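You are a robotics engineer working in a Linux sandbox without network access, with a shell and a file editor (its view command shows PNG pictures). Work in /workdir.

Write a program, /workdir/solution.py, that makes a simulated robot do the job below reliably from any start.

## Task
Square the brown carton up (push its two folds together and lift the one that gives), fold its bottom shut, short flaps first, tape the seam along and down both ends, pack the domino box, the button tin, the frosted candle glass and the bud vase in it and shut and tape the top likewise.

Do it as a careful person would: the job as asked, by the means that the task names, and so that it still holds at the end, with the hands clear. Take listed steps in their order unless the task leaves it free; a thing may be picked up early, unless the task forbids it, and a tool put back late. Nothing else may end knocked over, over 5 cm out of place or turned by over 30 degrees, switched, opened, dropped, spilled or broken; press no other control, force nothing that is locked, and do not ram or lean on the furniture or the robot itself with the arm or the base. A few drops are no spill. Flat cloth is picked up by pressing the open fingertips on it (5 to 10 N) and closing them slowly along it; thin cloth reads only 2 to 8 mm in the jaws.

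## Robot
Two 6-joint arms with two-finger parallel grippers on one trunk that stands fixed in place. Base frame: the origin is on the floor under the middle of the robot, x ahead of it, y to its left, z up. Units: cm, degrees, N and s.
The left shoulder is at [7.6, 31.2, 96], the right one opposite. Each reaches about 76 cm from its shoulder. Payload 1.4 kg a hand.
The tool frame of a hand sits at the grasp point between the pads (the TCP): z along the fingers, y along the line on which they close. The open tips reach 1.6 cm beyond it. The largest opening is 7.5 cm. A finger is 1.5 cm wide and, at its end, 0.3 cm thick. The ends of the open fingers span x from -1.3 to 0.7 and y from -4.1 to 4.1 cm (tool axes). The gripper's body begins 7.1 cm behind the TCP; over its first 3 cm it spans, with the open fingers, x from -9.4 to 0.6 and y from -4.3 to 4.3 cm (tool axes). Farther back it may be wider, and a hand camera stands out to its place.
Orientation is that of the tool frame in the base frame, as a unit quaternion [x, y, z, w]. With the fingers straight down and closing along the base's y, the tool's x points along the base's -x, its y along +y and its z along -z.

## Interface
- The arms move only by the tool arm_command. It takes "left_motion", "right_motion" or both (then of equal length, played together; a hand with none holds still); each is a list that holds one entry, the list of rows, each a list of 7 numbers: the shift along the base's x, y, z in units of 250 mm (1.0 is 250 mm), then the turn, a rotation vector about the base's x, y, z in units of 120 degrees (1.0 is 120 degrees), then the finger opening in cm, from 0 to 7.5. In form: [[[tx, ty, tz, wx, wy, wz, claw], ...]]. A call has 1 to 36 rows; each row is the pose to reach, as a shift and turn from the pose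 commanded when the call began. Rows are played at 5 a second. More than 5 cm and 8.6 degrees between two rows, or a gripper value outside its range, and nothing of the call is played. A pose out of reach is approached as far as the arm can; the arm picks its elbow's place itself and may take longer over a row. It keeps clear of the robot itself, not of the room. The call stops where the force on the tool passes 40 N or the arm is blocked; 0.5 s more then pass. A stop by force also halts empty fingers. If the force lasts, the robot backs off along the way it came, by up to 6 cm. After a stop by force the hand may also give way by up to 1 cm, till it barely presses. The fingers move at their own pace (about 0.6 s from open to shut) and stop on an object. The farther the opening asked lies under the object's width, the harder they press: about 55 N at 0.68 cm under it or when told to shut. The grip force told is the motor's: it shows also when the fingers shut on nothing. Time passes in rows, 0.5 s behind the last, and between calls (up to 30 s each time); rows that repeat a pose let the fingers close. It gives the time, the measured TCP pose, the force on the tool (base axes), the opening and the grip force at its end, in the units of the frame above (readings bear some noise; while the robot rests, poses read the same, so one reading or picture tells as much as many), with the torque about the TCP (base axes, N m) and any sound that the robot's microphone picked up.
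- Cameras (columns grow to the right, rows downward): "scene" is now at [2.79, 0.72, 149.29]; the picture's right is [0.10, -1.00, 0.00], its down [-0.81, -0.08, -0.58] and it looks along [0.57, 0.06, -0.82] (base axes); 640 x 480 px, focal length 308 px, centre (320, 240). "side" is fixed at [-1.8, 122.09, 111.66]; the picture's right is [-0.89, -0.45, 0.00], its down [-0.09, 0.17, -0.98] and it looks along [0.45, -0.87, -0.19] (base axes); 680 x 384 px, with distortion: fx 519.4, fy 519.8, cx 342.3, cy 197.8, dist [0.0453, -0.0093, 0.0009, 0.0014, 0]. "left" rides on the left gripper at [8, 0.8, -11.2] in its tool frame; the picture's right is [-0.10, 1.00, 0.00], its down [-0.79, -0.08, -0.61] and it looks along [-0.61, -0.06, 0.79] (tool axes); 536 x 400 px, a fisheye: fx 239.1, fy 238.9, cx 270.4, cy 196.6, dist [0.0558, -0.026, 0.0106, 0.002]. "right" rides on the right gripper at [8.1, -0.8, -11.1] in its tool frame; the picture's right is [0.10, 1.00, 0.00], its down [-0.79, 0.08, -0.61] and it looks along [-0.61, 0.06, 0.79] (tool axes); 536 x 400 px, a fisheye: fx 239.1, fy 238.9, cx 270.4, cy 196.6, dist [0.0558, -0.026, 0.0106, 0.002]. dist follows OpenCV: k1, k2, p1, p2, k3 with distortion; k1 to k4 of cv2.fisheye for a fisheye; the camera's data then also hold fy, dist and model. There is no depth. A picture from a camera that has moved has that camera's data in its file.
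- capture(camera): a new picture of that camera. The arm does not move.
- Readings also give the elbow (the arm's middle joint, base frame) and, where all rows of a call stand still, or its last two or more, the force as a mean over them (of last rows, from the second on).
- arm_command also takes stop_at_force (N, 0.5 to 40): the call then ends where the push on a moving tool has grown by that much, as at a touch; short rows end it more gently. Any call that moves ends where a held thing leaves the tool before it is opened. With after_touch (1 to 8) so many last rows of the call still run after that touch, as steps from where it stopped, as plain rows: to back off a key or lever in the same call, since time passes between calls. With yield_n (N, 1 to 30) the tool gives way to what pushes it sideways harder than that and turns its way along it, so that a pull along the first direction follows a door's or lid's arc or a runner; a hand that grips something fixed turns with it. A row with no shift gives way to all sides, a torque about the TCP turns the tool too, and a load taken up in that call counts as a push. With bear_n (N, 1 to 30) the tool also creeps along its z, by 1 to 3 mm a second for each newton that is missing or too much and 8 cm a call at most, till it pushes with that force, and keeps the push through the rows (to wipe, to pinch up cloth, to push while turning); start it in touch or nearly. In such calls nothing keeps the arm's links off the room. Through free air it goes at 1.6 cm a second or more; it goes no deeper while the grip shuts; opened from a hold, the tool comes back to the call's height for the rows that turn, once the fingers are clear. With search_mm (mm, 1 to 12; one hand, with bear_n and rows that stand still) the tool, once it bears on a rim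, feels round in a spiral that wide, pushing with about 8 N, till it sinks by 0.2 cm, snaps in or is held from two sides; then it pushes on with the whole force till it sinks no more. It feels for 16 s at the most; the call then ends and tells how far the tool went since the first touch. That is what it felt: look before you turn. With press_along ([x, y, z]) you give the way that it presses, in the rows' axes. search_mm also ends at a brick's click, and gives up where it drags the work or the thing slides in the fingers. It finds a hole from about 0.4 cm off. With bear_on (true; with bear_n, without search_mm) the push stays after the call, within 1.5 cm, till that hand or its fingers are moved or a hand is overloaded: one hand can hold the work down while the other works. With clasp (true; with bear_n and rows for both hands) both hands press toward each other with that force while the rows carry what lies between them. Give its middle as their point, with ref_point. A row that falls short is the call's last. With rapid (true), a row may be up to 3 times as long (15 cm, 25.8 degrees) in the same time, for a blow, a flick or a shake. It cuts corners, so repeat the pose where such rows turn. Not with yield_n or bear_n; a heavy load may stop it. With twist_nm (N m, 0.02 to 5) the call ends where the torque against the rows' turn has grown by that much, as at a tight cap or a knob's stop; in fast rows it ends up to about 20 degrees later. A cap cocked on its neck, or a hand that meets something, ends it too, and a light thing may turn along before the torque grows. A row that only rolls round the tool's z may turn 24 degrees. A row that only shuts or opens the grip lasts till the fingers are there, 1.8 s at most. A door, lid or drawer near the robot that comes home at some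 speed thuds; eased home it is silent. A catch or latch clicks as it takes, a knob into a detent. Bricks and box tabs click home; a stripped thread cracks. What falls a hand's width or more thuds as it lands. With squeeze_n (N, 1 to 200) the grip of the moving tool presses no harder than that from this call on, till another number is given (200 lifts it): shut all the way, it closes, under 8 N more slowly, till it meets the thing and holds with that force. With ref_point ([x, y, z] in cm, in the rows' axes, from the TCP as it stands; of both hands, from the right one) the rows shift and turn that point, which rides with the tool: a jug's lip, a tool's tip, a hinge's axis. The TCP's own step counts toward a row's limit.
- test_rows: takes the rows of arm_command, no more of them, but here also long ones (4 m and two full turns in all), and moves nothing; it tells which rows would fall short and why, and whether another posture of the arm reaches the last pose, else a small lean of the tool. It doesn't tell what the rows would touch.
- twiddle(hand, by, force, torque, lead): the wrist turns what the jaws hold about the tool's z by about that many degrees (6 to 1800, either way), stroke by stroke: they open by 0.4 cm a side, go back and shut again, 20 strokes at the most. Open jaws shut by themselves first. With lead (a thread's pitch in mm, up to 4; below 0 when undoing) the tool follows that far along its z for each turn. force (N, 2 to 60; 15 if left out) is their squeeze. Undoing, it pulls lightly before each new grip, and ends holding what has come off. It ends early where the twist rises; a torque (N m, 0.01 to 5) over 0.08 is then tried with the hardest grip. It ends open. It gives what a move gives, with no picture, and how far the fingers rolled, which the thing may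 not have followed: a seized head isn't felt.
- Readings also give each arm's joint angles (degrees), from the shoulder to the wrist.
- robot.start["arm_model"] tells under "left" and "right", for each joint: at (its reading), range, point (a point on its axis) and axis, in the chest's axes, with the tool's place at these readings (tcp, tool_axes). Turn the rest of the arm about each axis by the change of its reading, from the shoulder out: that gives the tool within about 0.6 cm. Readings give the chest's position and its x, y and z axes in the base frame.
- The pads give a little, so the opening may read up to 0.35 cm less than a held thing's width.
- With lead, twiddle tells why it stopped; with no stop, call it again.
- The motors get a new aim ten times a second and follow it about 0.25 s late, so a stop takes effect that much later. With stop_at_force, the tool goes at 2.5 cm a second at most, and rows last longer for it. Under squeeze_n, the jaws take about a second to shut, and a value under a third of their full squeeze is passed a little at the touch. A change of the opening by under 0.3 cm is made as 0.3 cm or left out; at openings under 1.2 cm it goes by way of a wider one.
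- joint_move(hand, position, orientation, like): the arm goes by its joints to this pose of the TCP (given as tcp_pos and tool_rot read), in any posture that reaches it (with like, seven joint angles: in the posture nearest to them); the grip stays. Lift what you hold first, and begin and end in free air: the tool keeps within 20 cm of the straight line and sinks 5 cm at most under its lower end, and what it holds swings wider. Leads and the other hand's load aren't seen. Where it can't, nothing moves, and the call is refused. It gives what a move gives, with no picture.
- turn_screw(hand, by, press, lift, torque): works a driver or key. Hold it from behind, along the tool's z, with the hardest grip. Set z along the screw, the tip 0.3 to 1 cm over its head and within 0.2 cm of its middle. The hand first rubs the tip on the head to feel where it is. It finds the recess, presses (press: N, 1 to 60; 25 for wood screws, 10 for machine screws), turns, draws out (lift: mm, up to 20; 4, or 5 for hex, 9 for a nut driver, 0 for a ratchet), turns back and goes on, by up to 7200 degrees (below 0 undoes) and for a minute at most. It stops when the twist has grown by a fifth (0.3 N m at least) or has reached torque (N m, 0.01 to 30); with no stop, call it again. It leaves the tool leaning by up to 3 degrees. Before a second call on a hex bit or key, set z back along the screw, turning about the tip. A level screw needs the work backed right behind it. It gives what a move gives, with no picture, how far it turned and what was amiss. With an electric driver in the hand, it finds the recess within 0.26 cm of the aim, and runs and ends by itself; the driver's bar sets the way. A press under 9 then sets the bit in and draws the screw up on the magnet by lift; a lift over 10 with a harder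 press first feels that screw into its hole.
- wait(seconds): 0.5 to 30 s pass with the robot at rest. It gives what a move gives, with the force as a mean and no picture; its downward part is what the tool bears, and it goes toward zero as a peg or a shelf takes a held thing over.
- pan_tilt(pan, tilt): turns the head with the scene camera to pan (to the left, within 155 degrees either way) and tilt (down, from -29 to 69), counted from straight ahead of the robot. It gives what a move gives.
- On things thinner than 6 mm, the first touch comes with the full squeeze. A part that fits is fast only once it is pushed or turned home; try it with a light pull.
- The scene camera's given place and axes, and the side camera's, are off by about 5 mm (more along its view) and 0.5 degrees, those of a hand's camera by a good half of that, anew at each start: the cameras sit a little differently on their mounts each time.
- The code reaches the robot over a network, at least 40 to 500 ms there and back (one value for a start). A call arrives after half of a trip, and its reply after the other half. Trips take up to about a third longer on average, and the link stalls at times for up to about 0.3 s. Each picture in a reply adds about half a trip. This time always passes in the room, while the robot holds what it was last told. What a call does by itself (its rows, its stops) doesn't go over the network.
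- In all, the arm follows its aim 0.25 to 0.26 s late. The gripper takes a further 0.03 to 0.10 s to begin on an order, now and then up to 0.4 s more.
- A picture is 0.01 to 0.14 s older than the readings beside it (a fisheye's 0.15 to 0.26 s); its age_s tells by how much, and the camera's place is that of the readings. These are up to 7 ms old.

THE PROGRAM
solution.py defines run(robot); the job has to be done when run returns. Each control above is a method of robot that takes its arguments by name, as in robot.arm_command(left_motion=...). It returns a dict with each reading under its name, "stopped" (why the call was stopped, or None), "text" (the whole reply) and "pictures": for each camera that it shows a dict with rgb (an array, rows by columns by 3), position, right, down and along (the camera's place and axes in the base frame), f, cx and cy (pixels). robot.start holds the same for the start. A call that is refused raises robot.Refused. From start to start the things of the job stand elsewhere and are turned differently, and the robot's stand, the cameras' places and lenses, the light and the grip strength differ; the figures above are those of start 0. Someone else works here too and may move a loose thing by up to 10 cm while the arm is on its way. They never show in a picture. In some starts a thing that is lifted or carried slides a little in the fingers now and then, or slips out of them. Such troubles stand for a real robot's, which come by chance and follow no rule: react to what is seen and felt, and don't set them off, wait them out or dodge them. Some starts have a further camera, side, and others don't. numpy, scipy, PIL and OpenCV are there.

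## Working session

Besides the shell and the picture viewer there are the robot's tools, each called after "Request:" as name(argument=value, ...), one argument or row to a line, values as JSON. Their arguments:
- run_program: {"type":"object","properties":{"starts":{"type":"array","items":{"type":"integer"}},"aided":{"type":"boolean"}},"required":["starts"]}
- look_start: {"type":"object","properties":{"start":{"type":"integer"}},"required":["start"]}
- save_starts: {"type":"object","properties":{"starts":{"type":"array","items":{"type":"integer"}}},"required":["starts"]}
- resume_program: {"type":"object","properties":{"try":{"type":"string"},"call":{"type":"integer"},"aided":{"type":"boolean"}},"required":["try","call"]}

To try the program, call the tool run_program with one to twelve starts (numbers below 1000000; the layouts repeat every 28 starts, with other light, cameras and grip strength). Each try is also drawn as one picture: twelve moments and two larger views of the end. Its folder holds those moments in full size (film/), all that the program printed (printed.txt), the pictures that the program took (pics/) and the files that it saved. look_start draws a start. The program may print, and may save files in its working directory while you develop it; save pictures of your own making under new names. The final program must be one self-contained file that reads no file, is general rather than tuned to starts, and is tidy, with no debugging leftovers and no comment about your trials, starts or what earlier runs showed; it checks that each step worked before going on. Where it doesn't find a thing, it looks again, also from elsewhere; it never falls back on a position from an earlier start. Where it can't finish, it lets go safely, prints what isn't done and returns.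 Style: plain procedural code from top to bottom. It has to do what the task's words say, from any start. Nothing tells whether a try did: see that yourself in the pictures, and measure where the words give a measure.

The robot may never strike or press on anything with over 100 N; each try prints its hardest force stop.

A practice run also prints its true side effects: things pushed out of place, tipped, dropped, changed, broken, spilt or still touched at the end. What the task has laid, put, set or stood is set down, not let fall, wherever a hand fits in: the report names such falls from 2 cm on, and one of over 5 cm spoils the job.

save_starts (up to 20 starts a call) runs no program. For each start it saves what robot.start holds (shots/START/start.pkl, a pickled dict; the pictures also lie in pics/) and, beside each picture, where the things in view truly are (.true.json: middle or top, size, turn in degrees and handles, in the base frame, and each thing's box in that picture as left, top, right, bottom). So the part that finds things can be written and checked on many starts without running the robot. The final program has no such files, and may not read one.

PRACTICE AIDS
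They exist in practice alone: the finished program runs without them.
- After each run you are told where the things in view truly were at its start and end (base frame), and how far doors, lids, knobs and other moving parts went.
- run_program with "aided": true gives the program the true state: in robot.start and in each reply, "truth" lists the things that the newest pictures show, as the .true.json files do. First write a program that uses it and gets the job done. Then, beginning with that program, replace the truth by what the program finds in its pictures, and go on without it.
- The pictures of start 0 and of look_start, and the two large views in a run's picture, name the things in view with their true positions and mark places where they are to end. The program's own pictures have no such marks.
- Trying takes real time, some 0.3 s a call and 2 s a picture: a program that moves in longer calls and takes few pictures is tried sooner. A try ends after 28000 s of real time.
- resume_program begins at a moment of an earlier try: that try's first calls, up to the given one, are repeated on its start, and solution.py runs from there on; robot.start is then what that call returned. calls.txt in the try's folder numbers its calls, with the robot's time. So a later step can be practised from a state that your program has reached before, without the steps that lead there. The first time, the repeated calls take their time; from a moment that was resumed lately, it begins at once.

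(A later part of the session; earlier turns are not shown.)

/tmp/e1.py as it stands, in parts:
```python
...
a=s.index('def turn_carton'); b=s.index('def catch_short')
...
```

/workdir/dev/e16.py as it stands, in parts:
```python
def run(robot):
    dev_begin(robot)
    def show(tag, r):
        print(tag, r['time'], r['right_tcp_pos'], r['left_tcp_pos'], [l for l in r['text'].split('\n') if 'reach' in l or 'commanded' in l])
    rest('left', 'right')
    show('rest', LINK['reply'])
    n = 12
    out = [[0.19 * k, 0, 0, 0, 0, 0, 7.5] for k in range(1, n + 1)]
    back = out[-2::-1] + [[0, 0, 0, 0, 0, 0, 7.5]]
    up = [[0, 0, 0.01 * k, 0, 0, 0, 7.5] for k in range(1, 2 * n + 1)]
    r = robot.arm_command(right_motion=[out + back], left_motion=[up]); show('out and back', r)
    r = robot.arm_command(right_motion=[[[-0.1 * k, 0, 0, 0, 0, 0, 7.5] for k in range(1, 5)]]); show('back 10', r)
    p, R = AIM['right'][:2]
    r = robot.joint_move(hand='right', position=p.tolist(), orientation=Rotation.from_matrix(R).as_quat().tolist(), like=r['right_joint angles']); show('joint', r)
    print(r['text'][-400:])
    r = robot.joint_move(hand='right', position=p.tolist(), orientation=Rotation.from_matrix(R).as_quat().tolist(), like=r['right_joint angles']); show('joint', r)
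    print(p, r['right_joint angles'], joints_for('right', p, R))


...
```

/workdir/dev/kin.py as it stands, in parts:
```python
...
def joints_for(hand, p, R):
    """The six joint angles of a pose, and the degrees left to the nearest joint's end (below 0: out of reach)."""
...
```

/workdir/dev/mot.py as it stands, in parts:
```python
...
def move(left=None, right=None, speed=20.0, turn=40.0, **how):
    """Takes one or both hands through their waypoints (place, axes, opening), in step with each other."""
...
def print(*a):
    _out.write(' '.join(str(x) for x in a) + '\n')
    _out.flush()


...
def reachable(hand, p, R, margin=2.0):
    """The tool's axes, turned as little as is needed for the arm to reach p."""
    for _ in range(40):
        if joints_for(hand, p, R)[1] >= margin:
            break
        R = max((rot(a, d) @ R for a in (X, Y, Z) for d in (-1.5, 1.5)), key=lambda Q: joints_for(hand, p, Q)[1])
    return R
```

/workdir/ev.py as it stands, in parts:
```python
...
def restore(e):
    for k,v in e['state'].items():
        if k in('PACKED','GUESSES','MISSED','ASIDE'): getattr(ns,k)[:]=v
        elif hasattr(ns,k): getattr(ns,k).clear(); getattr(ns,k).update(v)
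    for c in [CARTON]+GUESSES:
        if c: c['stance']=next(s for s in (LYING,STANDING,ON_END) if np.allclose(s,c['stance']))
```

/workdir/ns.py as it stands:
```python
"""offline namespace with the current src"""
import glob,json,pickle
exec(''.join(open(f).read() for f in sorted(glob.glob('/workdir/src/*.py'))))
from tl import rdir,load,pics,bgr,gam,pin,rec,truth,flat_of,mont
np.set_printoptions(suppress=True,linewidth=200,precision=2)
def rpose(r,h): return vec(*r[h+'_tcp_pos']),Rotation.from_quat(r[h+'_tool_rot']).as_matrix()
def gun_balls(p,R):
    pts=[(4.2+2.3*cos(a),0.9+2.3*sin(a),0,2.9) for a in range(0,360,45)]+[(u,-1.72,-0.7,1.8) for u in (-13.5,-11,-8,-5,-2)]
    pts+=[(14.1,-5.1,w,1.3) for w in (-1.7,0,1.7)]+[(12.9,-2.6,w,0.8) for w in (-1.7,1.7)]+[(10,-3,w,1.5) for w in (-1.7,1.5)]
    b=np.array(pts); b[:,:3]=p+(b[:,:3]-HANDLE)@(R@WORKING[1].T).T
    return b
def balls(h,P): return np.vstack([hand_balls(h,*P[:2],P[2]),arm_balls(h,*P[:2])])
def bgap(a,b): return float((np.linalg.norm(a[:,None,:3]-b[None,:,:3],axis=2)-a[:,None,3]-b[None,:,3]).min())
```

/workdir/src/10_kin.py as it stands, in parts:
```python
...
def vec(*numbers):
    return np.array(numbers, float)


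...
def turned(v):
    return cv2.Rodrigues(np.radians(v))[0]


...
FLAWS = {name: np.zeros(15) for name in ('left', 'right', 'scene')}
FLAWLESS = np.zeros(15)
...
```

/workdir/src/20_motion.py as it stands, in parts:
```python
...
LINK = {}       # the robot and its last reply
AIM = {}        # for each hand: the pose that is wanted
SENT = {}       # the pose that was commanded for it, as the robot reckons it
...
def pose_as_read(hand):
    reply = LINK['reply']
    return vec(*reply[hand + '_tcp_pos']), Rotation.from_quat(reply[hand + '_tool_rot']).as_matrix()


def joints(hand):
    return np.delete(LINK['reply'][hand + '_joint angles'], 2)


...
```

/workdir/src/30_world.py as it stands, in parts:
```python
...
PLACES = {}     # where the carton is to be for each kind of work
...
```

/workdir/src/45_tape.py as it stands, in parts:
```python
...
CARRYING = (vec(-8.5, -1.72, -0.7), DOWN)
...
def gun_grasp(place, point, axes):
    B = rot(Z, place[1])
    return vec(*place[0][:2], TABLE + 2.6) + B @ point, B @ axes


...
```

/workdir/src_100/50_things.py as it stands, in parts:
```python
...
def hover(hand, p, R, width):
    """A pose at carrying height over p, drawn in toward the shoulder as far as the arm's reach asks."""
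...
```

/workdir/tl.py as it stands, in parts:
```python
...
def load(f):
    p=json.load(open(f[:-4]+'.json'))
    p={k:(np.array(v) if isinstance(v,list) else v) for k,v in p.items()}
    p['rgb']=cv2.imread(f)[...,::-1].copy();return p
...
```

```bash
cd /workdir && cat > t35.py <<'EOF'
import pickle, sys
import numpy as np
f = open('/workdir/runs/%s/rec.pkl' % sys.argv[1], 'rb')
seen=set()
while True:
    try: e = pickle.load(f)
    except EOFError: break
    if e['n'] in map(int, sys.argv[2:]) and e['n'] not in seen:
        seen.add(e['n'])
        r = e['r']
        print(e['n'], r['text'][:2500])
        print({k: v for k, v in e['state'].items() if k in ('EDGES', 'FLAWS', 'PLACES')})
        print('AIM', e['state']['AIM']['right'][0], 'SENT', e['state']['SENT']['right'][0])
EOF
python t35.py 130_start76 68 134; cat py; sed -n 1,60p ev.py
```

```text
68 time: 120.9
left_tcp_pos: [29.94, 42.29, 106.35]
left_tool_rot: [0.002, 0.984, 0.003, 0.176]
left_force: [0.1, -0.1, -0.1]
left_moment: [0.0, 0.02, 0.02]
left_gripper_width: 7.5
left_gripper_force: 0.1
left_joint angles: [-28.6, -6.0, 0.0, 90.6, 77.2, 80.7, -27.4]
left_elbow: [5.3, 29.58, 122.3]
right_tcp_pos: [41.28, -57.47, 80.73]
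right_tool_rot: [-0.043, 0.999, 0.001, -0.025]
right_force: [-6.9, 5.2, -2.2]
right_moment: [-0.13, 0.01, 0.1]
right_gripper_width: 2.19
right_gripper_force: 52.2
right_joint angles: [-33.8, 58.0, 0.0, 58.2, 66.1, 91.6, -38.6]
right_elbow: [26.3, -43.61, 110.0]
right joints allow a turn about the tool's z of: [160.0, -80.0]
chest position: [0.01, 0.01, 96.02]
chest axes: [[1.0, 0.0, 0.0], [0.0, 1.0, 0.0], [0.0, 0.0, 1.0]]
head pan, tilt: [0.0, 55.1]
stops so far: 1
stopped in row 4 (right hand): the arm was blocked; the commanded pose is now the measured one
{'EDGES': {'near': np.float64(32.5), 'right': np.float64(-70.5), 'left': np.float64(49.0)}, 'PLACES': {'flat': array([ 48. , -17.5,  74. ]), 'folding': array([42., -4.]), 'packing': array([43., -4.]), 'bottom': array([46.8900966, -3.       ]), 'top': array([46.8900966, -3.       ]), 'gun aside': (array([ 49.62992402, -55.32461968]), 5), 'gun ready': (array([ 48.08319378, -52.73278517]), 32), 'gun home': (array([ 55.7, -50.1]), np.float64(6.75))}, 'FLAWS': {'left': array([ 2.40372412e-03, -5.62071333e-02, -7.86510674e-01, -3.42665833e+00,
        1.84289140e+00, -1.93084781e+00, -1.42219556e+00,  3.97850692e-01,
        2.13208932e-01,  2.06020682e-01, -3.24881089e-02,  1.82321849e-02,
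       -2.99840331e-02,  2.52574178e-01,  1.63184327e-01]), 'right': array([-9.34873570e-04, -2.43471662e-01, -1.06411288e-01, -5.20211539e+00,
       -1.03985447e+00,  2.45873221e-02, -1.41005272e+00,  1.08007977e-02,
        9.20635464e-02,  2.46449106e-01,  1.67684797e-01, -5.22148825e-01,
        1.23488528e-01,  1.51784050e-01,  5.27630022e-02]), 'scene': array([ 0.        , -0.        , -0.        , -0.        ,  0.        ,
        0.        ,  0.        ,  0.        , -0.        ,  0.16271539,
       -0.16326389,  0.02148004,  0.1930219 ,  0.18448751, -0.05894552])}}
AIM [ 41.96321483 -58.5064498   80.73524953] SENT [ 41.28 -57.47  80.73]
134 time: 231.6
left_tcp_pos: [29.18, 40.55, 103.29]
left_tool_rot: [-0.025, 0.989, -0.03, 0.143]
left_force: [0.6, -0.3, 1.0]
left_moment: [-0.01, -0.01, -0.02]
left_gripper_width: 7.5
left_gripper_force: 0.1
left_joint angles: [-27.2, -6.2, 0.0, 97.6, 75.2, 79.9, -23.1]
left_elbow: [5.19, 29.6, 122.21]
right_tcp_pos: [38.31, -48.68, 100.02]
right_tool_rot: [-0.055, 0.997, 0.021, 0.057]
right_force: [-2.7, 1.8, -1.9]
right_moment: [0.02, -0.01, 0.01]
right_gripper_width: 7.45
right_gripper_force: 0.0
right_joint angles: [-28.6, 28.1, 0.0, 64.0, 83.7, 84.6, -34.7]
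right_elbow: [18.69, -36.91, 119.3]
right joints allow a turn about the tool's z of: [160.0, -80.0]
chest position: [0.01, 0.01, 96.02]
chest axes: [[1.0, 0.0, 0.0], [0.0, 1.0, 0.0], [0.0, 0.0, 1.0]]
head pan, tilt: [0.0, 55.1]
stops so far: 4
stopped in row 9 (right hand): the arm was blocked; the commanded pose is now the measured one
{'EDGES': {'near': np.float64(32.5), 'right': np.float64(-70.5), 'left': np.float64(49.0)}, 'PLACES': {'flat': array([ 48. , -17.5,  74. ]), 'folding': array([42., -4.]), 'packing': array([43., -4.]), 'bottom': array([46.8900966, -3.       ]), 'top': array([46.8900966, -3.       ]), 'gun aside': (array([ 49.62992402, -55.32461968]), 5), 'gun ready': (array([ 48.08319378, -52.73278517]), 32), 'gun home': (array([ 55.7, -50.1]), np.float64(6.75))}, 'FLAWS': {'left': array([ 2.40372412e-03, -5.62071333e-02, -7.86510674e-01, -3.42665833e+00,
        1.84289140e+00, -1.93084781e+00, -1.42219556e+00,  3.97850692e-01,
        2.13208932e-01,  2.06020682e-01, -3.24881089e-02,  1.82321849e-02,
       -2.99840331e-02,  2.52574178e-01,  1.63184327e-01]), 'right': array([-9.34873570e-04, -2.43471662e-01, -1.06411288e-01, -5.20211539e+00,
       -1.03985447e+00,  2.45873221e-02, -1.41005272e+00,  1.08007977e-02,
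        9.20635464e-02,  2.46449106e-01,  1.67684797e-01, -5.22148825e-01,
        1.23488528e-01,  1.51784050e-01,  5.27630022e-02]), 'scene': array([ 0.        , -0.        , -0.        , -0.        ,  0.        ,
        0.        ,  0.        ,  0.        , -0.        ,  0.16271539,
       -0.16326389,  0.02148004,  0.1930219 ,  0.18448751, -0.05894552])}}
AIM [ 39.00835906 -49.46419775 100.21281842] SENT [ 38.31 -48.68 100.02]
#!/bin/bash
cd /workdir; PYTHONPATH=$PYTHONPATH:/workdir exec python "$@"
import ns,re; from ns import *
def caps(run,cam='scene'):
    d=rdir(run)
    nums=[int(m.group(1)) for m in re.finditer(r'#(\d+) capture '+cam,open(d+'/log.txt').read())]
    fs=[f for f in pics(run,cam) if '/000_' not in f][-len(nums):] if nums else []
    R={}
    for e in rec(run): R.setdefault(e['n'],e)
    return [(n,f,R[n]) for n,f in zip(nums,fs)]
def draw(raw,p,best,size=300):
    P=carton_panels(best)[0]; q=project(p,P.reshape(-1,3)); c=(q.min(0)+q.max(0))/2; h=max(np.ptp(q,axis=0))/2+14; k=size/2/h
    a=cv2.warpAffine(gam(bgr(raw['rgb']),0.75),np.column_stack([np.eye(2),h-c])*k,(size,size),flags=cv2.INTER_CUBIC)
    m=P.mean(1); v=dict(p,tints=a,f=p['f']*k,cx=(p['cx']-c[0]+h)*k,cy=(p['cy']-c[1]+h)*k)
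    lab=paint(v,P[np.argsort(m[:,2]-np.linalg.norm(m-p['position'],axis=1))])
    a[:-1,:-1][(lab[1:,:-1]!=lab[:-1,:-1])|(lab[:-1,1:]!=lab[:-1,:-1])]=(255,0,0)
    return a
def restore(e):
    for k,v in e['state'].items():
        if k in('PACKED','GUESSES','MISSED','ASIDE'): getattr(ns,k)[:]=v
        elif hasattr(ns,k): getattr(ns,k).clear(); getattr(ns,k).update(v)
    for c in [CARTON]+GUESSES:
        if c: c['stance']=next(s for s in (LYING,STANDING,ON_END) if np.allclose(s,c['stance']))
```

View /workdir/runs/130_start76/film.png

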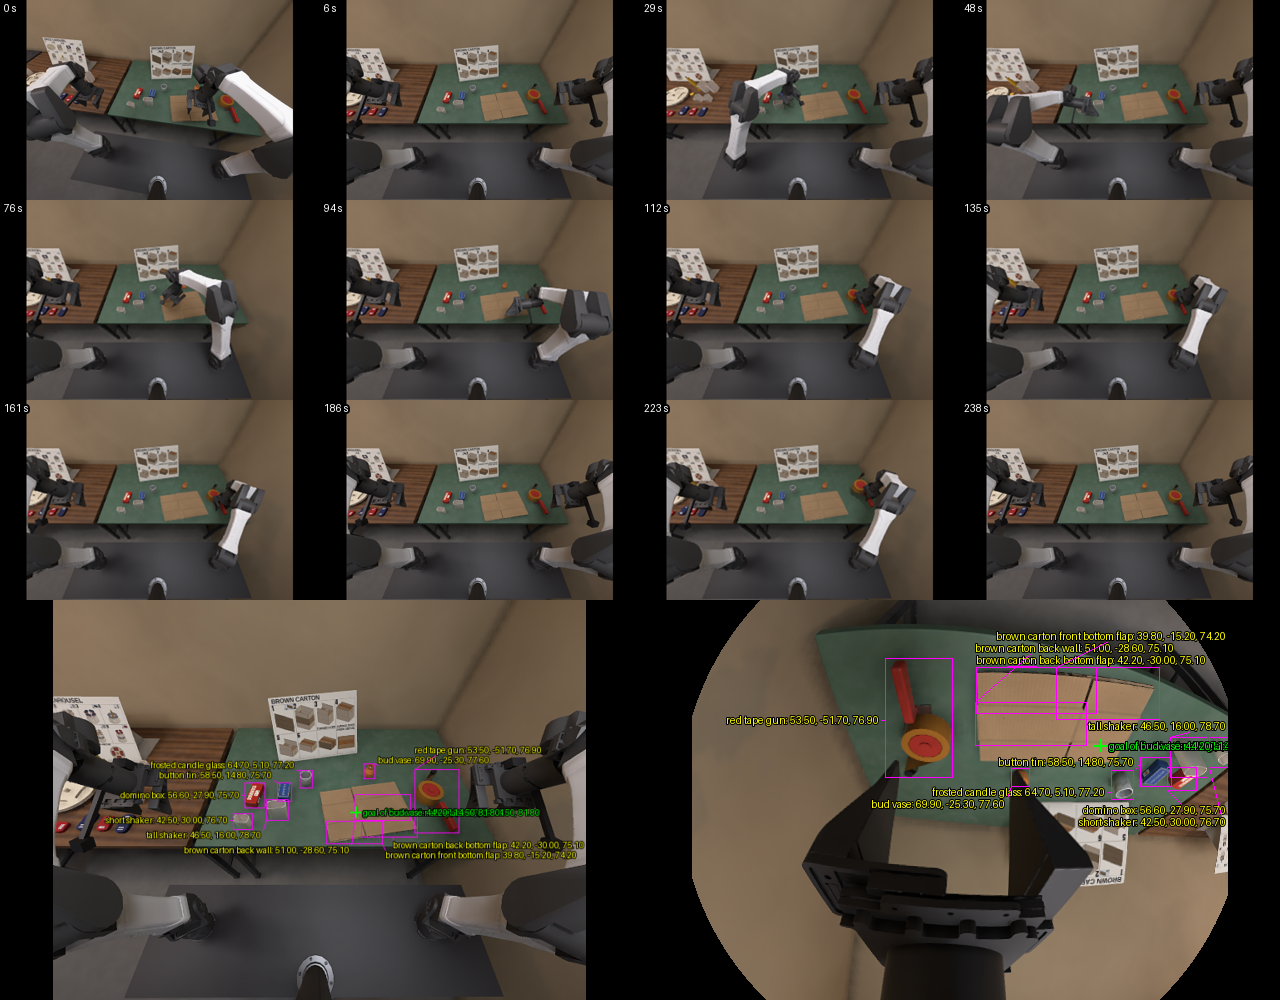

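```bash
cd /workdir && sed -n 60,72p runs/130_start76/calls.txt | cut -c1-400; sed -n 72,112p runs/130_start76/log.txt | cut -c1-260; grep -c blocked runs/1[12][0-9]_*/log.txt runs/130*/log.txt | grep -v ':0'
```

```text
60 110.4 s wait
61 110.6 s capture
62 111.7 s arm_command
63 112.9 s wait
64 113.1 s capture
65 115.1 s arm_command
66 117.0 s arm_command
67 118.9 s arm_command
68 120.9 s arm_command
69 125.0 s arm_command
70 127.9 s arm_command
71 129.2 s arm_command
72 131.1 s arm_command
    look box [1.1, 1.1] -0; tin [0.6, 1.0] 3; vase [1.0, 0.6]; glass [1.0, 0.9]; tall [1.0, 1.0] -4; short [0.9, 1.0] 0; gun [0.8, 0.7] 1
#59 t=109 | R [ 47.7 -53.1  81.9] e[ 0.2 -0.2 -0.9] r[ 0.  0. -0.] F[1. 0. 2.] g7.50  
#60 wait 
#61 capture right
hand sees tape gun 4.7 [-2.5 -0.1  0. ] 0.0 [-0.   0.2 -0. ]
#62 t=112 | R [ 47.7 -52.9  81.7] e[ 0.3 -0.2 -0.6] r[-0. -0. -0.] F[-0.  1.  2.] g7.50  
#63 wait 
#64 capture right
hand sees tape gun 7.3 [ 1.2 -0.8  0. ] 0.0 [ 0.1 -0.9 -0. ]
#65 t=115 | R [ 48.  -53.7  76.3] e[ 0.4 -0.2  0.4] r[-1. -1. -0.] F[-0.  0. -1.] g7.50  
#66 t=117 | R [ 48.1 -53.8  76.2] e[ 0.5 -0.3  0.3] r[-1. -1.  0.] F[-1.  0. -1.] g2.18  
width tape gun 21.8
    red tape gun c=[54.9, -50.8, 76.9] y=6.0 t=0
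#67 t=119 | R [ 47.5 -53.5  80. ] e[-0.  -0.   0.1] r[0. 0. 0.] F[ 0. -0. -0.] g2.18  
#68 t=121 | R [ 42.  -58.5  80.7] e[ 0.7 -0.7  0.8] r[-2. -2. -0.] F[-1.  1. -2.] g2.19 stopped in row 4 (right hand): the arm was blocked; the commanded pose is now the measured 
IN move_gun:1709 lower:922
Trouble: stopped in row 4 (right hand): the arm was blocked; the commanded pose is now the measured one
#69 t=125 | L [ 28.8  44.  103.9] e[ 0.1  0.1 -0.1] r[ 0.  0. -0.] F[-0. -0.  1.] g7.50 | R [ 37.3 -54.8 101.1] e[ 0.1 -0.1  0.1] r[ 1. -1. -0.] F[-0. -0. -0.] g2.18  
#70 t=128 | R [ 47.5 -53.5  84.9] e[-0.  0. -0.] r[ 1.  0. -0.] F[ 0. -1. -0.] g2.18  
#71 t=129 | R [ 46.7 -53.1  80. ] e[-0.8  0.4  0.1] r[ 2.  2. -0.] F[ 1. -1. -1.] g2.18  
#72 t=131 | R [ 48.  -53.7  76.3] e[ 0.5 -0.2  0.7] r[ 0. -1. -0.] F[-0. -0. -2.] g2.18  
#73 t=132 | R [ 47.8 -53.6  76.3] e[ 0.2 -0.1  0.3] r[ 0. -1. -1.] F[-0. -0. -1.] g2.18  
#74 t=134 | R [ 47.2 -53.3  76.4] e[-0.3  0.2  0.5] r[ 1.  1. -0.] F[ 1. -1. -2.] g7.50  
#75 t=135 | R [ 47.4 -53.5  78.6] e[-0.1  0.  -0.4] r[ 1.  1. -0.] F[ 1. -1.  0.] g7.50  
#76 t=137 | R [ 38.5 -48.4 101.1] e[-0.4  0.2  0.1] r[1. 0. 0.] F[ 0. -0. -1.] g7.50  
#77 t=139 | L [ 29.6  41.8 106. ] e[-0.4 -0.2  0. ] r[-0.  0.  0.] F[ 1.  0. -1.] g7.50 | R [ 30.5 -41.9 106.2] e[0.5 0.1 0.2] r[-0. -1.  1.] F[-1. -0. -1.] g7.50  
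MARK 4 move_gun gun aside 77 t=139
#78 capture scene
    look box [1.1, 1.1] -0; tin [0.5, 1.0] 1; vase [1.0, 0.6]; glass [1.0, 0.9]; tall [1.0, 1.0] -7; short [0.9, 1.0] 2; gun [0.9, 0.7] -1
#79 t=142 | R [ 47.3 -52.8  82.2] e[ 0.3 -0.1 -0.6] r[ 1.  0. -0.] F[ 1. -1.  1.] g7.50  
#80 wait 
#81 capture right
hand sees tape gun 3.1 [-6.9  0.7  0. ] 0.0 [-0.1  1.3  0. ]
#82 wait 
#83 capture right
    look box UNSEEN [1.1, 1.1] -0; tin UNSEEN [0.5, 1.0] 1; vase UNSEEN [1.0, 0.6]; glass UNSEEN [1.0, 0.9]; tall UNSEEN [1.0, 1.0] -7; short UNSEEN [0.9, 1.0] 2; gun [-0.4, 0.1] -1
IN 
Trouble: the tape gun is not where it was
#84 t=151 | L [ 28.8  42.  103.9] e[ 0.1  0.2 -0.1] r[0. 0. 0.] F[-0. -0.  0.] g7.50 | R [ 36.8 -46.7 103.4] e[-0.1  0.4 -0.6] r[2. 2. 0.] F[ 0. -1.  2.] g7.50  
#85 t=152 | L [ 30.   42.1 106.1] e[-0.   0.1  0.1] r[0. 0. 0.] F[ 0. -0. -0.] g7.50 | R [ 30.4 -42.2 106.1] e[ 0.4 -0.2  0.1] r[ 0. -0.  1.] F[-0. -0. -0.] g7.50  
MARK 4 move_gun gun aside 85 t=152
runs/111_start10/log.txt:2
runs/112_start19/log.txt:8
runs/112_start9/log.txt:22
runs/121_start20/log.txt:6
runs/121_start25/log.txt:2
runs/121_start6/log.txt:2
runs/125_start26/log.txt:2
runs/125_start49/log.txt:2
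runs/127_start47/log.txt:6
runs/129_start56/log.txt:2
runs/129_start65/log.txt:2
runs/130_start75/log.txt:2
runs/130_start76/log.txt:8
```

```bash
cd /workdir && grep -H '^#.*blocked' runs/1[0-3][0-9]_*/log.txt | cut -c1-330; cat ns.py | head -60
```

```text
runs/101_start3/log.txt:#244 t=604 | R [ 35.5 -52.3  96.8] e[ 0.2  1.9 14. ] r[-0. -1.  2.] F[ 30.   2. -60.] g7.51 stopped in row 26 (right hand): the arm was blocked (forearm on something outside); the co ['the right forearm leant on something, up to 34 N']
runs/101_start3/log.txt:#249 t=624 | R [ 36.2 -52.6  97.6] e[ 0.7  1.6 14.8] r[-2. -2.  2.] F[ 31.   1. -61.] g7.51 stopped in row 27 (right hand): the arm was blocked; the commanded pose is now the measure ['the right forearm leant on something, up to 45 N']
runs/101_start3/log.txt:#250 t=626 | L [ 30.2  42.1 108.2] e[0.8 0.  4.2] r[ 0. -1. -1.] F[  6.   2. -23.] g7.51 | R [ 36.1 -52.5 100.2] e[ 0.3  0.2 -3.8] r[-0.  3.  0.] F[-6. -0. 16.] g7.51 stopped in row 8 (right hand): the arm was blocked; the commanded pose is now the measured ['the right forearm leant on something, up to 13
runs/101_start3/log.txt:#255 t=645 | R [ 34.8 -51.5 101.6] e[-0.5  2.7 18.8] r[-3. -2. 16.] F[ 40.   3. -82.] g7.51 stopped in row 23 (right hand): the arm was blocked; the commanded pose is now the measure ['the right forearm leant on something, up to 11 N']
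runs/101_start3/log.txt:#256 t=647 | L [ 30.2  42.  107.9] e[0.7 0.  3.9] r[ 1. -1. -0.] F[  6.   2. -22.] g7.51 | R [ 34.5 -50.9 103.2] e[ 0.1  0.8 -0.8] r[1. 1. 1.] F[-1. -1.  4.] g7.51 stopped in row 8 (right hand): the arm was blocked; the commanded pose is now the measured ['the right forearm leant on something, up to 12 N'
runs/101_start3/log.txt:#257 t=649 | L [ 30.3  42.2 110.1] e[0.9 0.2 6.1] r[ 1. -3.  0.] F[ 10.   4. -31.] g7.51 | R [ 34.3 -50.6 104.4] e[0.3 0.6 0.4] r[ 1. -0.  1.] F[-0. -1. -1.] g7.51 stopped in row 8 (right hand): the arm was blocked; the commanded pose is now the measured ['the right forearm leant on something, up to 11 N'
runs/101_start3/log.txt:#258 t=651 | L [ 30.2  42.2 111.8] e[1.  0.1 7.8] r[ 0. -2. -1.] F[ 14.   5. -38.] g7.51 | R [ 34.3 -50.4 105.5] e[0.5 0.5 1.5] r[ 0. -3.  1.] F[ 1. -0. -5.] g7.51 stopped in row 7 (right hand): the arm was blocked; the commanded pose is now the measured ['the right forearm leant on something, up to 22 N'
runs/102_start5/log.txt:#218 t=408 | R [ 38.4 -51.6  82. ] e[-0.4  0.1  6.1] r[ 1. -1.  1.] F[ 16.   2. -32.] g7.50 stopped in row 3 (right hand): the arm was blocked; the commanded pose is now the measured ['the right forearm leant on something, up to 21 N']
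runs/102_start5/log.txt:#219 t=411 | L [ 29.6  41.9 109.3] e[ 0.3 -0.1  5.3] r[ 0. -2. -1.] F[  9.   3. -31.] g7.50 | R [ 37.6 -51.   87.9] e[ -0.4   0.9 -16.1] r[2. 8. 1.] F[-26.  -9.  69.] g7.50 stopped in row 10 (right hand): the arm was blocked (forearm on something outside); the co ['the right forearm leant on something, up
runs/102_start5/log.txt:#220 t=413 | L [ 28.8  42.1 112.8] e[0.2 0.2 8.8] r[ 1. -8.  0.] F[ 18.   6. -46.] g7.50 | R [ 37.  -50.4  92.4] e[ -0.3   1.  -11.6] r[2. 9. 1.] F[-15.  -8.  50.] g7.50 stopped in row 10 (right hand): the arm was blocked (forearm on something outside); the co ['the right forearm leant on something, up to
runs/102_start5/log.txt:#221 t=416 | L [ 27.5  41.9 111.4] e[-0.1 -0.1  7.4] r[ 0. -3. -0.] F[ 19.   6. -39.] g7.50 | R [ 36.2 -49.2  99.2] e[-0.6  1.6 -4.8] r[ 3. 11.  2.] F[-2. -6. 21.] g7.50 stopped in row 13 (right hand): the arm was blocked; the commanded pose is now the measure ['the right forearm leant on something, up to
runs/102_start5/log.txt:#222 t=419 | L [ 26.5  41.5 114.2] e[ 0.3 -0.4 10.2] r[-0. -1. -1.] F[ 26.   7. -50.] g7.50 | R [ 36.  -48.8 100.6] e[ 0.   1.  -3.4] r[1. 9. 1.] F[-3. -4. 16.] g7.50 stopped in row 8 (right hand): the arm was blocked; the commanded pose is now the measured ['the right forearm leant on something, up to 12
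runs/102_start5/log.txt:#223 t=421 | L [ 26.1  42.  115.9] e[ 1.   0.5 11.9] r[ 1. -7.  0.] F[ 30.   9. -51.] g7.50 | R [ 35.9 -48.6 102.1] e[ 0.3  0.9 -1.9] r[0. 5. 0.] F[-3. -2. 10.] g7.50 stopped in row 8 (right hand): the arm was blocked; the commanded pose is now the measured ['the right forearm leant on something, up to 13
runs/111_start10/log.txt:#277 t=566 | L [44.2  1.7 93.7] e[14.4 -8.  10. ] r[-22. -35.   1.] F[ -9.   2. -21.] g5.55 stopped in row 3 (left hand): the arm was blocked (hand on something outside); the command 
runs/112_start19/log.txt:#95 t=172 | L [42.3 -0.  97.6] e[ 0.9 -0.7  2.5] r[-17.  -2.   6.] F[ 4.  6. -1.] g0.32 stopped in row 12 (left hand): the arm was blocked; the commanded pose is now the measured 
runs/112_start19/log.txt:#404 t=713 | R [ 22.6  -0.8 103. ] e[-3.5  1.7 -2. ] r[ 1. 10.  9.] F[13.  5. -0.] g2.19 stopped in row 3 (right hand): the arm was blocked; the commanded pose is now the measured ['heard: snap']
runs/112_start19/log.txt:#820 t=1481 | R [24.5  2.4 96. ] e[-4.2  1.9 -2.4] r[ 0.  9. 10.] F[11.  2.  1.] g2.19 stopped in row 3 (right hand): the arm was blocked; the commanded pose is now the measured ['heard: snap']
runs/112_start19/log.txt:#889 t=1609 | R [24.7  3.  95.9] e[-4.2  2.1 -2.4] r[ 0.  9. 10.] F[10. -1.  2.] g2.19 stopped in row 3 (right hand): the arm was blocked; the commanded pose is now the measured ['heard: snap']
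runs/112_start9/log.txt:#122 t=222 | L [42.9  2.2 98.2] e[ 1.4 -0.8  3. ] r[-21.  -2.   7.] F[ 5.  8. -2.] g0.28 stopped in row 12 (left hand): the arm was blocked; the commanded pose is now the measured 
runs/112_start9/log.txt:#135 t=253 | L [42.7  2.  98.1] e[ 1.3 -1.   2.9] r[-22.  -2.   8.] F[ 6.  9. -2.] g0.28 stopped in row 12 (left hand): the arm was blocked; the commanded pose is now the measured 
runs/112_start9/log.txt:#148 t=284 | L [42.8  2.  98.2] e[ 1.4 -1.1  3. ] r[-22.  -2.   8.] F[ 5.  9. -2.] g0.28 stopped in row 12 (left hand): the arm was blocked; the commanded pose is now the measured 
runs/112_start9/log.txt:#162 t=315 | L [42.8  2.1 97.9] e[ 1.4 -0.9  2.7] r[-21.  -3.   8.] F[ 4.  8. -1.] g0.28 stopped in row 12 (left hand): the arm was blocked; the commanded pose is now the measured 
runs/112_start9/log.txt:#175 t=345 | L [42.7  2.1 98.1] e[ 1.3 -1.   2.9] r[-22.  -2.   8.] F[ 6.  9. -2.] g0.28 stopped in row 12 (left hand): the arm was blocked; the commanded pose is now the measured 
runs/112_start9/log.txt:#188 t=375 | L [42.8  2.  98. ] e[ 1.3 -1.1  2.8] r[-22.  -2.   7.] F[ 5.  9. -2.] g0.28 stopped in row 12 (left hand): the arm was blocked; the commanded pose is now the measured 
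runs/112_start9/log.txt:#201 t=406 | L [42.8  1.9 98.2] e[ 1.4 -1.2  3. ] r[-23.  -2.   8.] F[ 6. 10. -2.] g0.28 stopped in row 12 (left hand): the arm was blocked; the commanded pose is now the measured 
runs/112_start9/log.txt:#214 t=436 | L [42.7  1.9 98.2] e[ 1.2 -1.1  3. ] r[-22.  -2.   7.] F[ 6.  9. -2.] g0.28 stopped in row 12 (left hand): the arm was blocked; the commanded pose is now the measured 
runs/112_start9/log.txt:#227 t=467 | L [42.6  2.2 98.5] e[ 1.2 -0.8  3.4] r[-21.  -2.   7.] F[ 6.  9. -3.] g0.28 stopped in row 12 (left hand): the arm was blocked; the commanded pose is now the measured 
runs/112_start9/log.txt:#240 t=499 | L [42.9  1.8 98. ] e[ 1.4 -1.2  2.9] r[-22.  -3.   8.] F[ 5.  9. -2.] g0.28 stopped in row 12 (left hand): the arm was blocked; the commanded pose is now the measured 
runs/112_start9/log.txt:#266 t=559 | L [42.9  1.8 97.9] e[ 1.4 -1.3  2.8] r[-22.  -4.   8.] F[ 4.  9. -2.] g0.28 stopped in row 12 (left hand): the arm was blocked; the commanded pose is now the measured 
runs/121_start20/log.txt:#478 t=974 | R [ 72.5 -25.   82.2] e[-0.7  0.2 -2. ] r[-0.  3. -0.] F[-0.  0.  3.] g7.49 stopped in row 21 (right hand): the arm was blocked; the commanded pose is now the measure 
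runs/121_start20/log.txt:#491 t=1009 | R [ 72.4 -25.   83.5] e[-0.9  0.2 -0.7] r[-0.  3.  0.] F[ 3.  0. -1.] g7.49 stopped in row 21 (right hand): the arm was blocked; the commanded pose is now the measure 
runs/121_start20/log.txt:#496 t=1022 | R [ 72.2 -25.1  82.6] e[-1.1  0.1 -1.6] r[-1.  3. -0.] F[1. 0. 1.] g7.49 stopped in row 21 (right hand): the arm was blocked; the commanded pose is now the measure 
runs/121_start25/log.txt:#461 t=836 | R [ 46.7 -15.5  88.7] e[ 1.2 -0.3  2.7] r[ 2.  4. -5.] F[ 6. 10. -7.] g0.30 stopped in row 4 (right hand): the arm was blocked; the commanded pose is now the measured 
runs/121_start6/log.txt:#452 t=797 | R [ 47.9 -15.3  89.1] e[ 1.7 -0.2  3.3] r[ 2. -1. -3.] F[ 4.  8. -7.] g0.29 stopped in row 4 (right hand): the arm was blocked; the commanded pose is now the measured 
runs/125_start26/log.txt:#65 t=119 | L [64.9  5.  77.2] e[-1.6  0.1 -3.2] r[ 1.  4. -0.] F[-2.  1.  5.] g7.50 stopped in row 22 (left hand): the arm was blocked (hand on something outside); the comman 
runs/125_start49/log.txt:#399 t=687 | L [ 57.8   5.7 100.5] e[ 0.2 -0.6  3.9] r[-6. -3. -1.] F[ 2. -1. -7.] g6.13 | R [ 58.  -12.5  96.5] e[ 0.  -0.1 -0.2] r[ 0.  0. -0.] F[-1. -0.  0.] g6.05 stopped in row 16 (left hand): the arm was blocked (hand on something outside); the comman 
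runs/127_start47/log.txt:#286 t=485 | R [ 25.   -0.4 101.2] e[-2.4  0.7 -1.9] r[-1.  7.  5.] F[8. 6. 0.] g2.19 stopped in row 2 (right hand): the arm was blocked; the commanded pose is now the measured ['heard: snap']
runs/127_start47/log.txt:#471 t=833 | R [ 45.8 -14.1  86.8] e[ 1.3 -0.1  2.8] r[ 2. -5. -0.] F[ 2.  3. -4.] g0.27 stopped in row 3 (right hand): the arm was blocked; the commanded pose is now the measured 
runs/127_start47/log.txt:#572 t=1016 | R [26.   1.6 94.7] e[-2.4  0.4 -2.6] r[-2.  7.  5.] F[6. 1. 2.] g2.18 stopped in row 2 (right hand): the arm was blocked; the commanded pose is now the measured ['heard: snap']
runs/129_start56/log.txt:#528 t=885 | R [ 45.8 -14.3  86.7] e[ 1.3 -0.1  2.9] r[ 2. -5. -0.] F[ 2.  3. -4.] g0.29 stopped in row 3 (right hand): the arm was blocked; the commanded pose is now the measured 
runs/129_start65/log.txt:#516 t=1007 | R [ 45.7 -13.7  86.7] e[ 1.5 -0.2  3. ] r[ 2. -5. -1.] F[ 1.  2. -4.] g0.27 stopped in row 3 (right hand): the arm was blocked; the commanded pose is now the measured 
runs/130_start75/log.txt:#493 t=964 | R [ 45.8 -14.4  86.7] e[ 1.3 -0.2  2.8] r[ 2. -5. -0.] F[ 3.  3. -4.] g0.29 stopped in row 3 (right hand): the arm was blocked; the commanded pose is now the measured 
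runs/130_start76/log.txt:#68 t=121 | R [ 42.  -58.5  80.7] e[ 0.7 -0.7  0.8] r[-2. -2. -0.] F[-1.  1. -2.] g2.19 stopped in row 4 (right hand): the arm was blocked; the commanded pose is now the measured 
runs/130_start76/log.txt:#96 t=167 | R [ 41.4 -58.4  80.2] e[ 0.1 -0.6  0.3] r[-2. -1. -1.] F[-0.  1. -1.] g2.19 stopped in row 4 (right hand): the arm was blocked; the commanded pose is now the measured 
runs/130_start76/log.txt:#126 t=214 | R [ 41.5 -58.   80.1] e[ 0.2 -0.3  0.2] r[-1. -1.  0.] F[-1.  1. -0.] g2.18 stopped in row 4 (right hand): the arm was blocked; the commanded pose is now the measured 
runs/130_start76/log.txt:#134 t=232 | R [ 39.  -49.5 100.2] e[ 0.3 -0.2 -0.8] r[ 1.  0. -0.] F[-1. -0.  3.] g7.45 stopped in row 9 (right hand): the arm was blocked; the commanded pose is now the measured 
"""offline namespace with the current src"""
import glob,json,pickle
exec(''.join(open(f).read() for f in sorted(glob.glob('/workdir/src/*.py'))))
from tl import rdir,load,pics,bgr,gam,pin,rec,truth,flat_of,mont
np.set_printoptions(suppress=True,linewidth=200,precision=2)
def rpose(r,h): return vec(*r[h+'_tcp_pos']),Rotation.from_quat(r[h+'_tool_rot']).as_matrix()
def gun_balls(p,R):
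    pts=[(4.2+2.3*cos(a),0.9+2.3*sin(a),0,2.9) for a in range(0,360,45)]+[(u,-1.72,-0.7,1.8) for u in (-13.5,-11,-8,-5,-2)]
    pts+=[(14.1,-5.1,w,1.3) for w in (-1.7,0,1.7)]+[(12.9,-2.6,w,0.8) for w in (-1.7,1.7)]+[(10,-3,w,1.5) for w in (-1.7,1.5)]
    b=np.array(pts); b[:,:3]=p+(b[:,:3]-HANDLE)@(R@WORKING[1].T).T
    return b
def balls(h,P): return np.vstack([hand_balls(h,*P[:2],P[2]),arm_balls(h,*P[:2])])
def bgap(a,b): return float((np.linalg.norm(a[:,None,:3]-b[None,:,:3],axis=2)-a[:,None,3]-b[None,:,3]).min())
```

```bash
cd /workdir && cat > t36.py <<'EOF'
from ev import *
import sys
def replay(run, n, goals, **kw):
    R = {}
    for e in rec(run): R[e['n']] = e
    restore(R[n - 1])
    ns.LINK['reply'] = R[n - 1]['r']
    print('read', joints('right'), pose_as_read('right')[0], 'sent', SENT['right'][0])
    keep = dict(FLAWS)
    def call(name, **a):
        p0, R0 = SENT['right']
        FLAWS['right'] = FLAWLESS
        for row in a['right_motion'][0]:
            p, Q = p0 + 25 * vec(*row[:3]), turned(120 * vec(*row[3:6])) @ R0
            print('  row', p, joints_for('right', p, Q)[0])
        FLAWS.update(keep)
        return dict(stopped=None, text='')
    ns.call = call
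    move(right=goals(), **kw)
    ns.LINK['reply'] = R[n]['r']
    print('read', joints('right'), pose_as_read('right')[0], R[n]['r']['stopped'], R[n]['r']['time'] - R[n-1]['r']['time'])
def g():
    p, R = gun_grasp(PLACES['gun aside'], *CARRYING)
    return (p + 4 * Z, R, 0)
replay('130_start76', 68, g, speed=10, turn=30)
replay('130_start75', 68, g, speed=10, turn=30)
def g2():
    p, R, w = AIM['right']; p = p - 3 * Z
    return [(p + 9 * Z, reachable('right', p + 9 * Z, R), w), hover('right', p + 9 * Z, R, w)]
replay('130_start76', 134, g2, speed=15)
replay('130_start76', 76, g2, speed=15)
EOF
./py t36.py; grep -n '^#6[5-9]' runs/130_start75/log.txt; sed -n 171,183p runs/130_start76/log.txt | cut -c1-250
```

```text
read [-25.9  74.9  27.1  83.7  91.1 -32.9] [ 46.81 -52.79  80.19] sent [ 48.43 -53.56  83.36]
  row [ 47.27 -54.84  82.66] [-28.02  65.39  38.92  74.53  90.09 -34.86]
  row [ 45.69 -55.88  82.56] [-29.93  61.77  46.17  71.02  90.05 -36.33]
  row [ 44.11 -56.91  82.48] [-31.91  58.98  51.72  68.37  90.01 -37.87]
  row [ 42.53 -57.95  82.4 ] [-33.94  56.7   56.24  66.25  89.97 -39.47]
read [-33.8  58.   58.2  66.1  91.6 -38.6] [ 41.28 -57.47  80.73] stopped in row 4 (right hand): the arm was blocked; the commanded pose is now the measured one 2.0
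read [-28.4  56.7  55.3  61.2  89.2 -33.2] [ 47.35 -54.86  82.5 ] sent [ 46.95 -55.27  81.86]
  row [ 45.3  -56.37  82.54] [-30.86  53.36  61.64  58.11  89.68 -35.68]
  row [ 43.79 -57.54  81.92] [-32.91  51.94  65.72  55.46  89.68 -37.48]
  row [ 42.27 -58.71  81.31] [-35.02  50.85  69.2   53.08  89.68 -39.34]
  row [ 40.75 -59.88  80.7 ] [-37.18  50.04  72.18  50.92  89.68 -41.25]
read [-28.4  56.7  55.3  61.2  89.2 -33.2] [ 47.35 -54.86  82.5 ] None 0.0
read [-27.2  72.7  28.9  78.7  89.9 -33.6] [ 48.14 -54.39  80.81] sent [ 47.23 -53.63  80.23]
  row [ 46.24 -53.32  83.37] [-27.42  67.13  34.53  81.79  88.91 -34.31]
  row [ 46.65 -53.68  86.86] [-27.78  64.87  30.42  85.28  88.21 -34.96]
  row [ 45.76 -53.13  88.25] [-27.87  56.06  43.83  78.93  87.71 -35.03]
  row [ 44.5  -52.37  90.38] [-27.96  49.35  51.17  77.4   87.21 -35.07]
  row [ 43.24 -51.62  92.51] [-28.05  43.58  56.36  77.08  86.7  -35.11]
  row [ 41.22 -50.46  94.72] [-28.15  38.43  60.09  79.65  86.19 -35.15]
  row [ 39.84 -49.64  96.86] [-28.27  33.77  62.66  81.17  85.68 -35.19]
  row [ 38.6  -48.9   98.98] [-28.39  29.56  64.23  82.91  85.16 -35.23]
  row [ 37.37 -48.16 101.1 ] [-28.52  25.78  64.87  85.16  84.64 -35.27]
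read [-28.6  28.1  64.   83.7  84.6 -34.7] [ 38.31 -48.68 100.02] stopped in row 9 (right hand): the arm was blocked; the commanded pose is now the measured one 3.1999999999999886
read [-26.   78.3  23.6  84.9  90.9 -32.3] [ 46.71 -52.71  78.78] sent [ 47.   -52.86  80.59]
  row [ 47.26 -52.78  82.69] [-26.25  67.38  35.35  79.23  89.3  -32.99]
  row [ 46.32 -52.57  85.76] [-26.81  63.07  36.7   82.33  88.28 -33.94]
  row [ 45.93 -52.29  87.79] [-26.89  54.97  46.92  76.89  87.8  -34.05]
  row [ 44.65 -51.56  89.99] [-26.97  48.44  53.66  75.76  87.31 -34.09]
  row [ 43.38 -50.83  92.2 ] [-27.06  42.75  58.49  75.72  86.82 -34.13]
  row [ 41.21 -49.64  94.51] [-27.16  37.63  61.94  78.88  86.33 -34.17]
  row [ 39.95 -48.92  96.7 ] [-27.27  33.    64.25  80.28  85.83 -34.2 ]
  row [ 38.7  -48.19  98.9 ] [-27.39  28.81  65.56  82.25  85.33 -34.24]
  row [ 37.45 -47.47 101.09] [-27.51  25.07  65.93  84.72  84.82 -34.28]
read [-27.4  25.4  65.9  84.   85.1 -33.8] [ 37.74 -47.61 100.88] None 2.5
80:#65 capture right
82:#66 t=123 | R [ 46.9 -54.2  82.3] e[ 0.7 -0.3  0. ] r[-1. -1. -0.] F[-1.  0.  0.] g7.51  
83:#67 wait 
84:#68 capture right
86:#69 t=127 | R [ 46.5 -54.2  76. ] e[ 0.2 -0.1  0.1] r[-1. -1.  0.] F[-0.  0. -0.] g7.51  
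#125 t=212 | R [ 48.  -54.5  80.6] e[ 0.7 -0.1  0.7] r[-0. -2.  0.] F[-1. -0. -2.] g2.18  
#126 t=214 | R [ 41.5 -58.   80.1] e[ 0.2 -0.3  0.2] r[-1. -1.  0.] F[-1.  1. -0.] g2.18 stopped in row 4 (right hand): the arm was blocked; the commanded pose is now the measured 
IN move_gun:1709 lower:922
Trouble: stopped in row 4 (right hand): the arm was blocked; the commanded pose is now the measured one
#127 t=219 | L [ 29.   42.3 104. ] e[-0.   0.2  0. ] r[0. 0. 0.] F[ 0. -0.  0.] g7.50 | R [ 38.2 -54.9 102. ] e[ 1.4 -0.6  1. ] r[-1. -3. -0.] F[-1. -0. -3.] g2.18  
#128 t=222 | R [ 48.2 -54.8  85.7] e[ 0.8 -0.4  0.8] r[-0. -3. -0.] F[-1. -0. -2.] g2.18  
#129 t=223 | R [ 48.6 -54.8  81.6] e[ 1.3 -0.5  1.7] r[-1. -3. -0.] F[-1. -1. -5.] g2.18  
#130 t=225 | R [ 49.4 -55.5  76.8] e[ 2.  -1.1  1.2] r[-2. -5. -0.] F[-2.  0. -3.] g2.18  
#131 t=226 | R [ 48.  -55.2  76.6] e[ 0.7 -0.9  0.1] r[-2. -1. -0.] F[ 0.  1. -0.] g2.18  
#132 t=227 | R [ 48.1 -55.3  77.4] e[ 0.8 -0.9  0.9] r[-2. -1. -0.] F[ 1.  0. -3.] g7.45  
#133 t=228 | R [ 48.9 -55.1  80.8] e[ 1.6 -0.7  1.3] r[-1. -4. -0.] F[-1. -0. -3.] g7.45  
#134 t=232 | R [ 39.  -49.5 100.2] e[ 0.3 -0.2 -0.8] r[ 1.  0. -0.] F[-1. -0.  3.] g7.45 stopped in row 9 (right hand): the arm was blocked; the commanded pose is now the measured 
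Trouble: stopped in row 9 (right hand): the arm was blocked; the commanded pose is now the measured one
```

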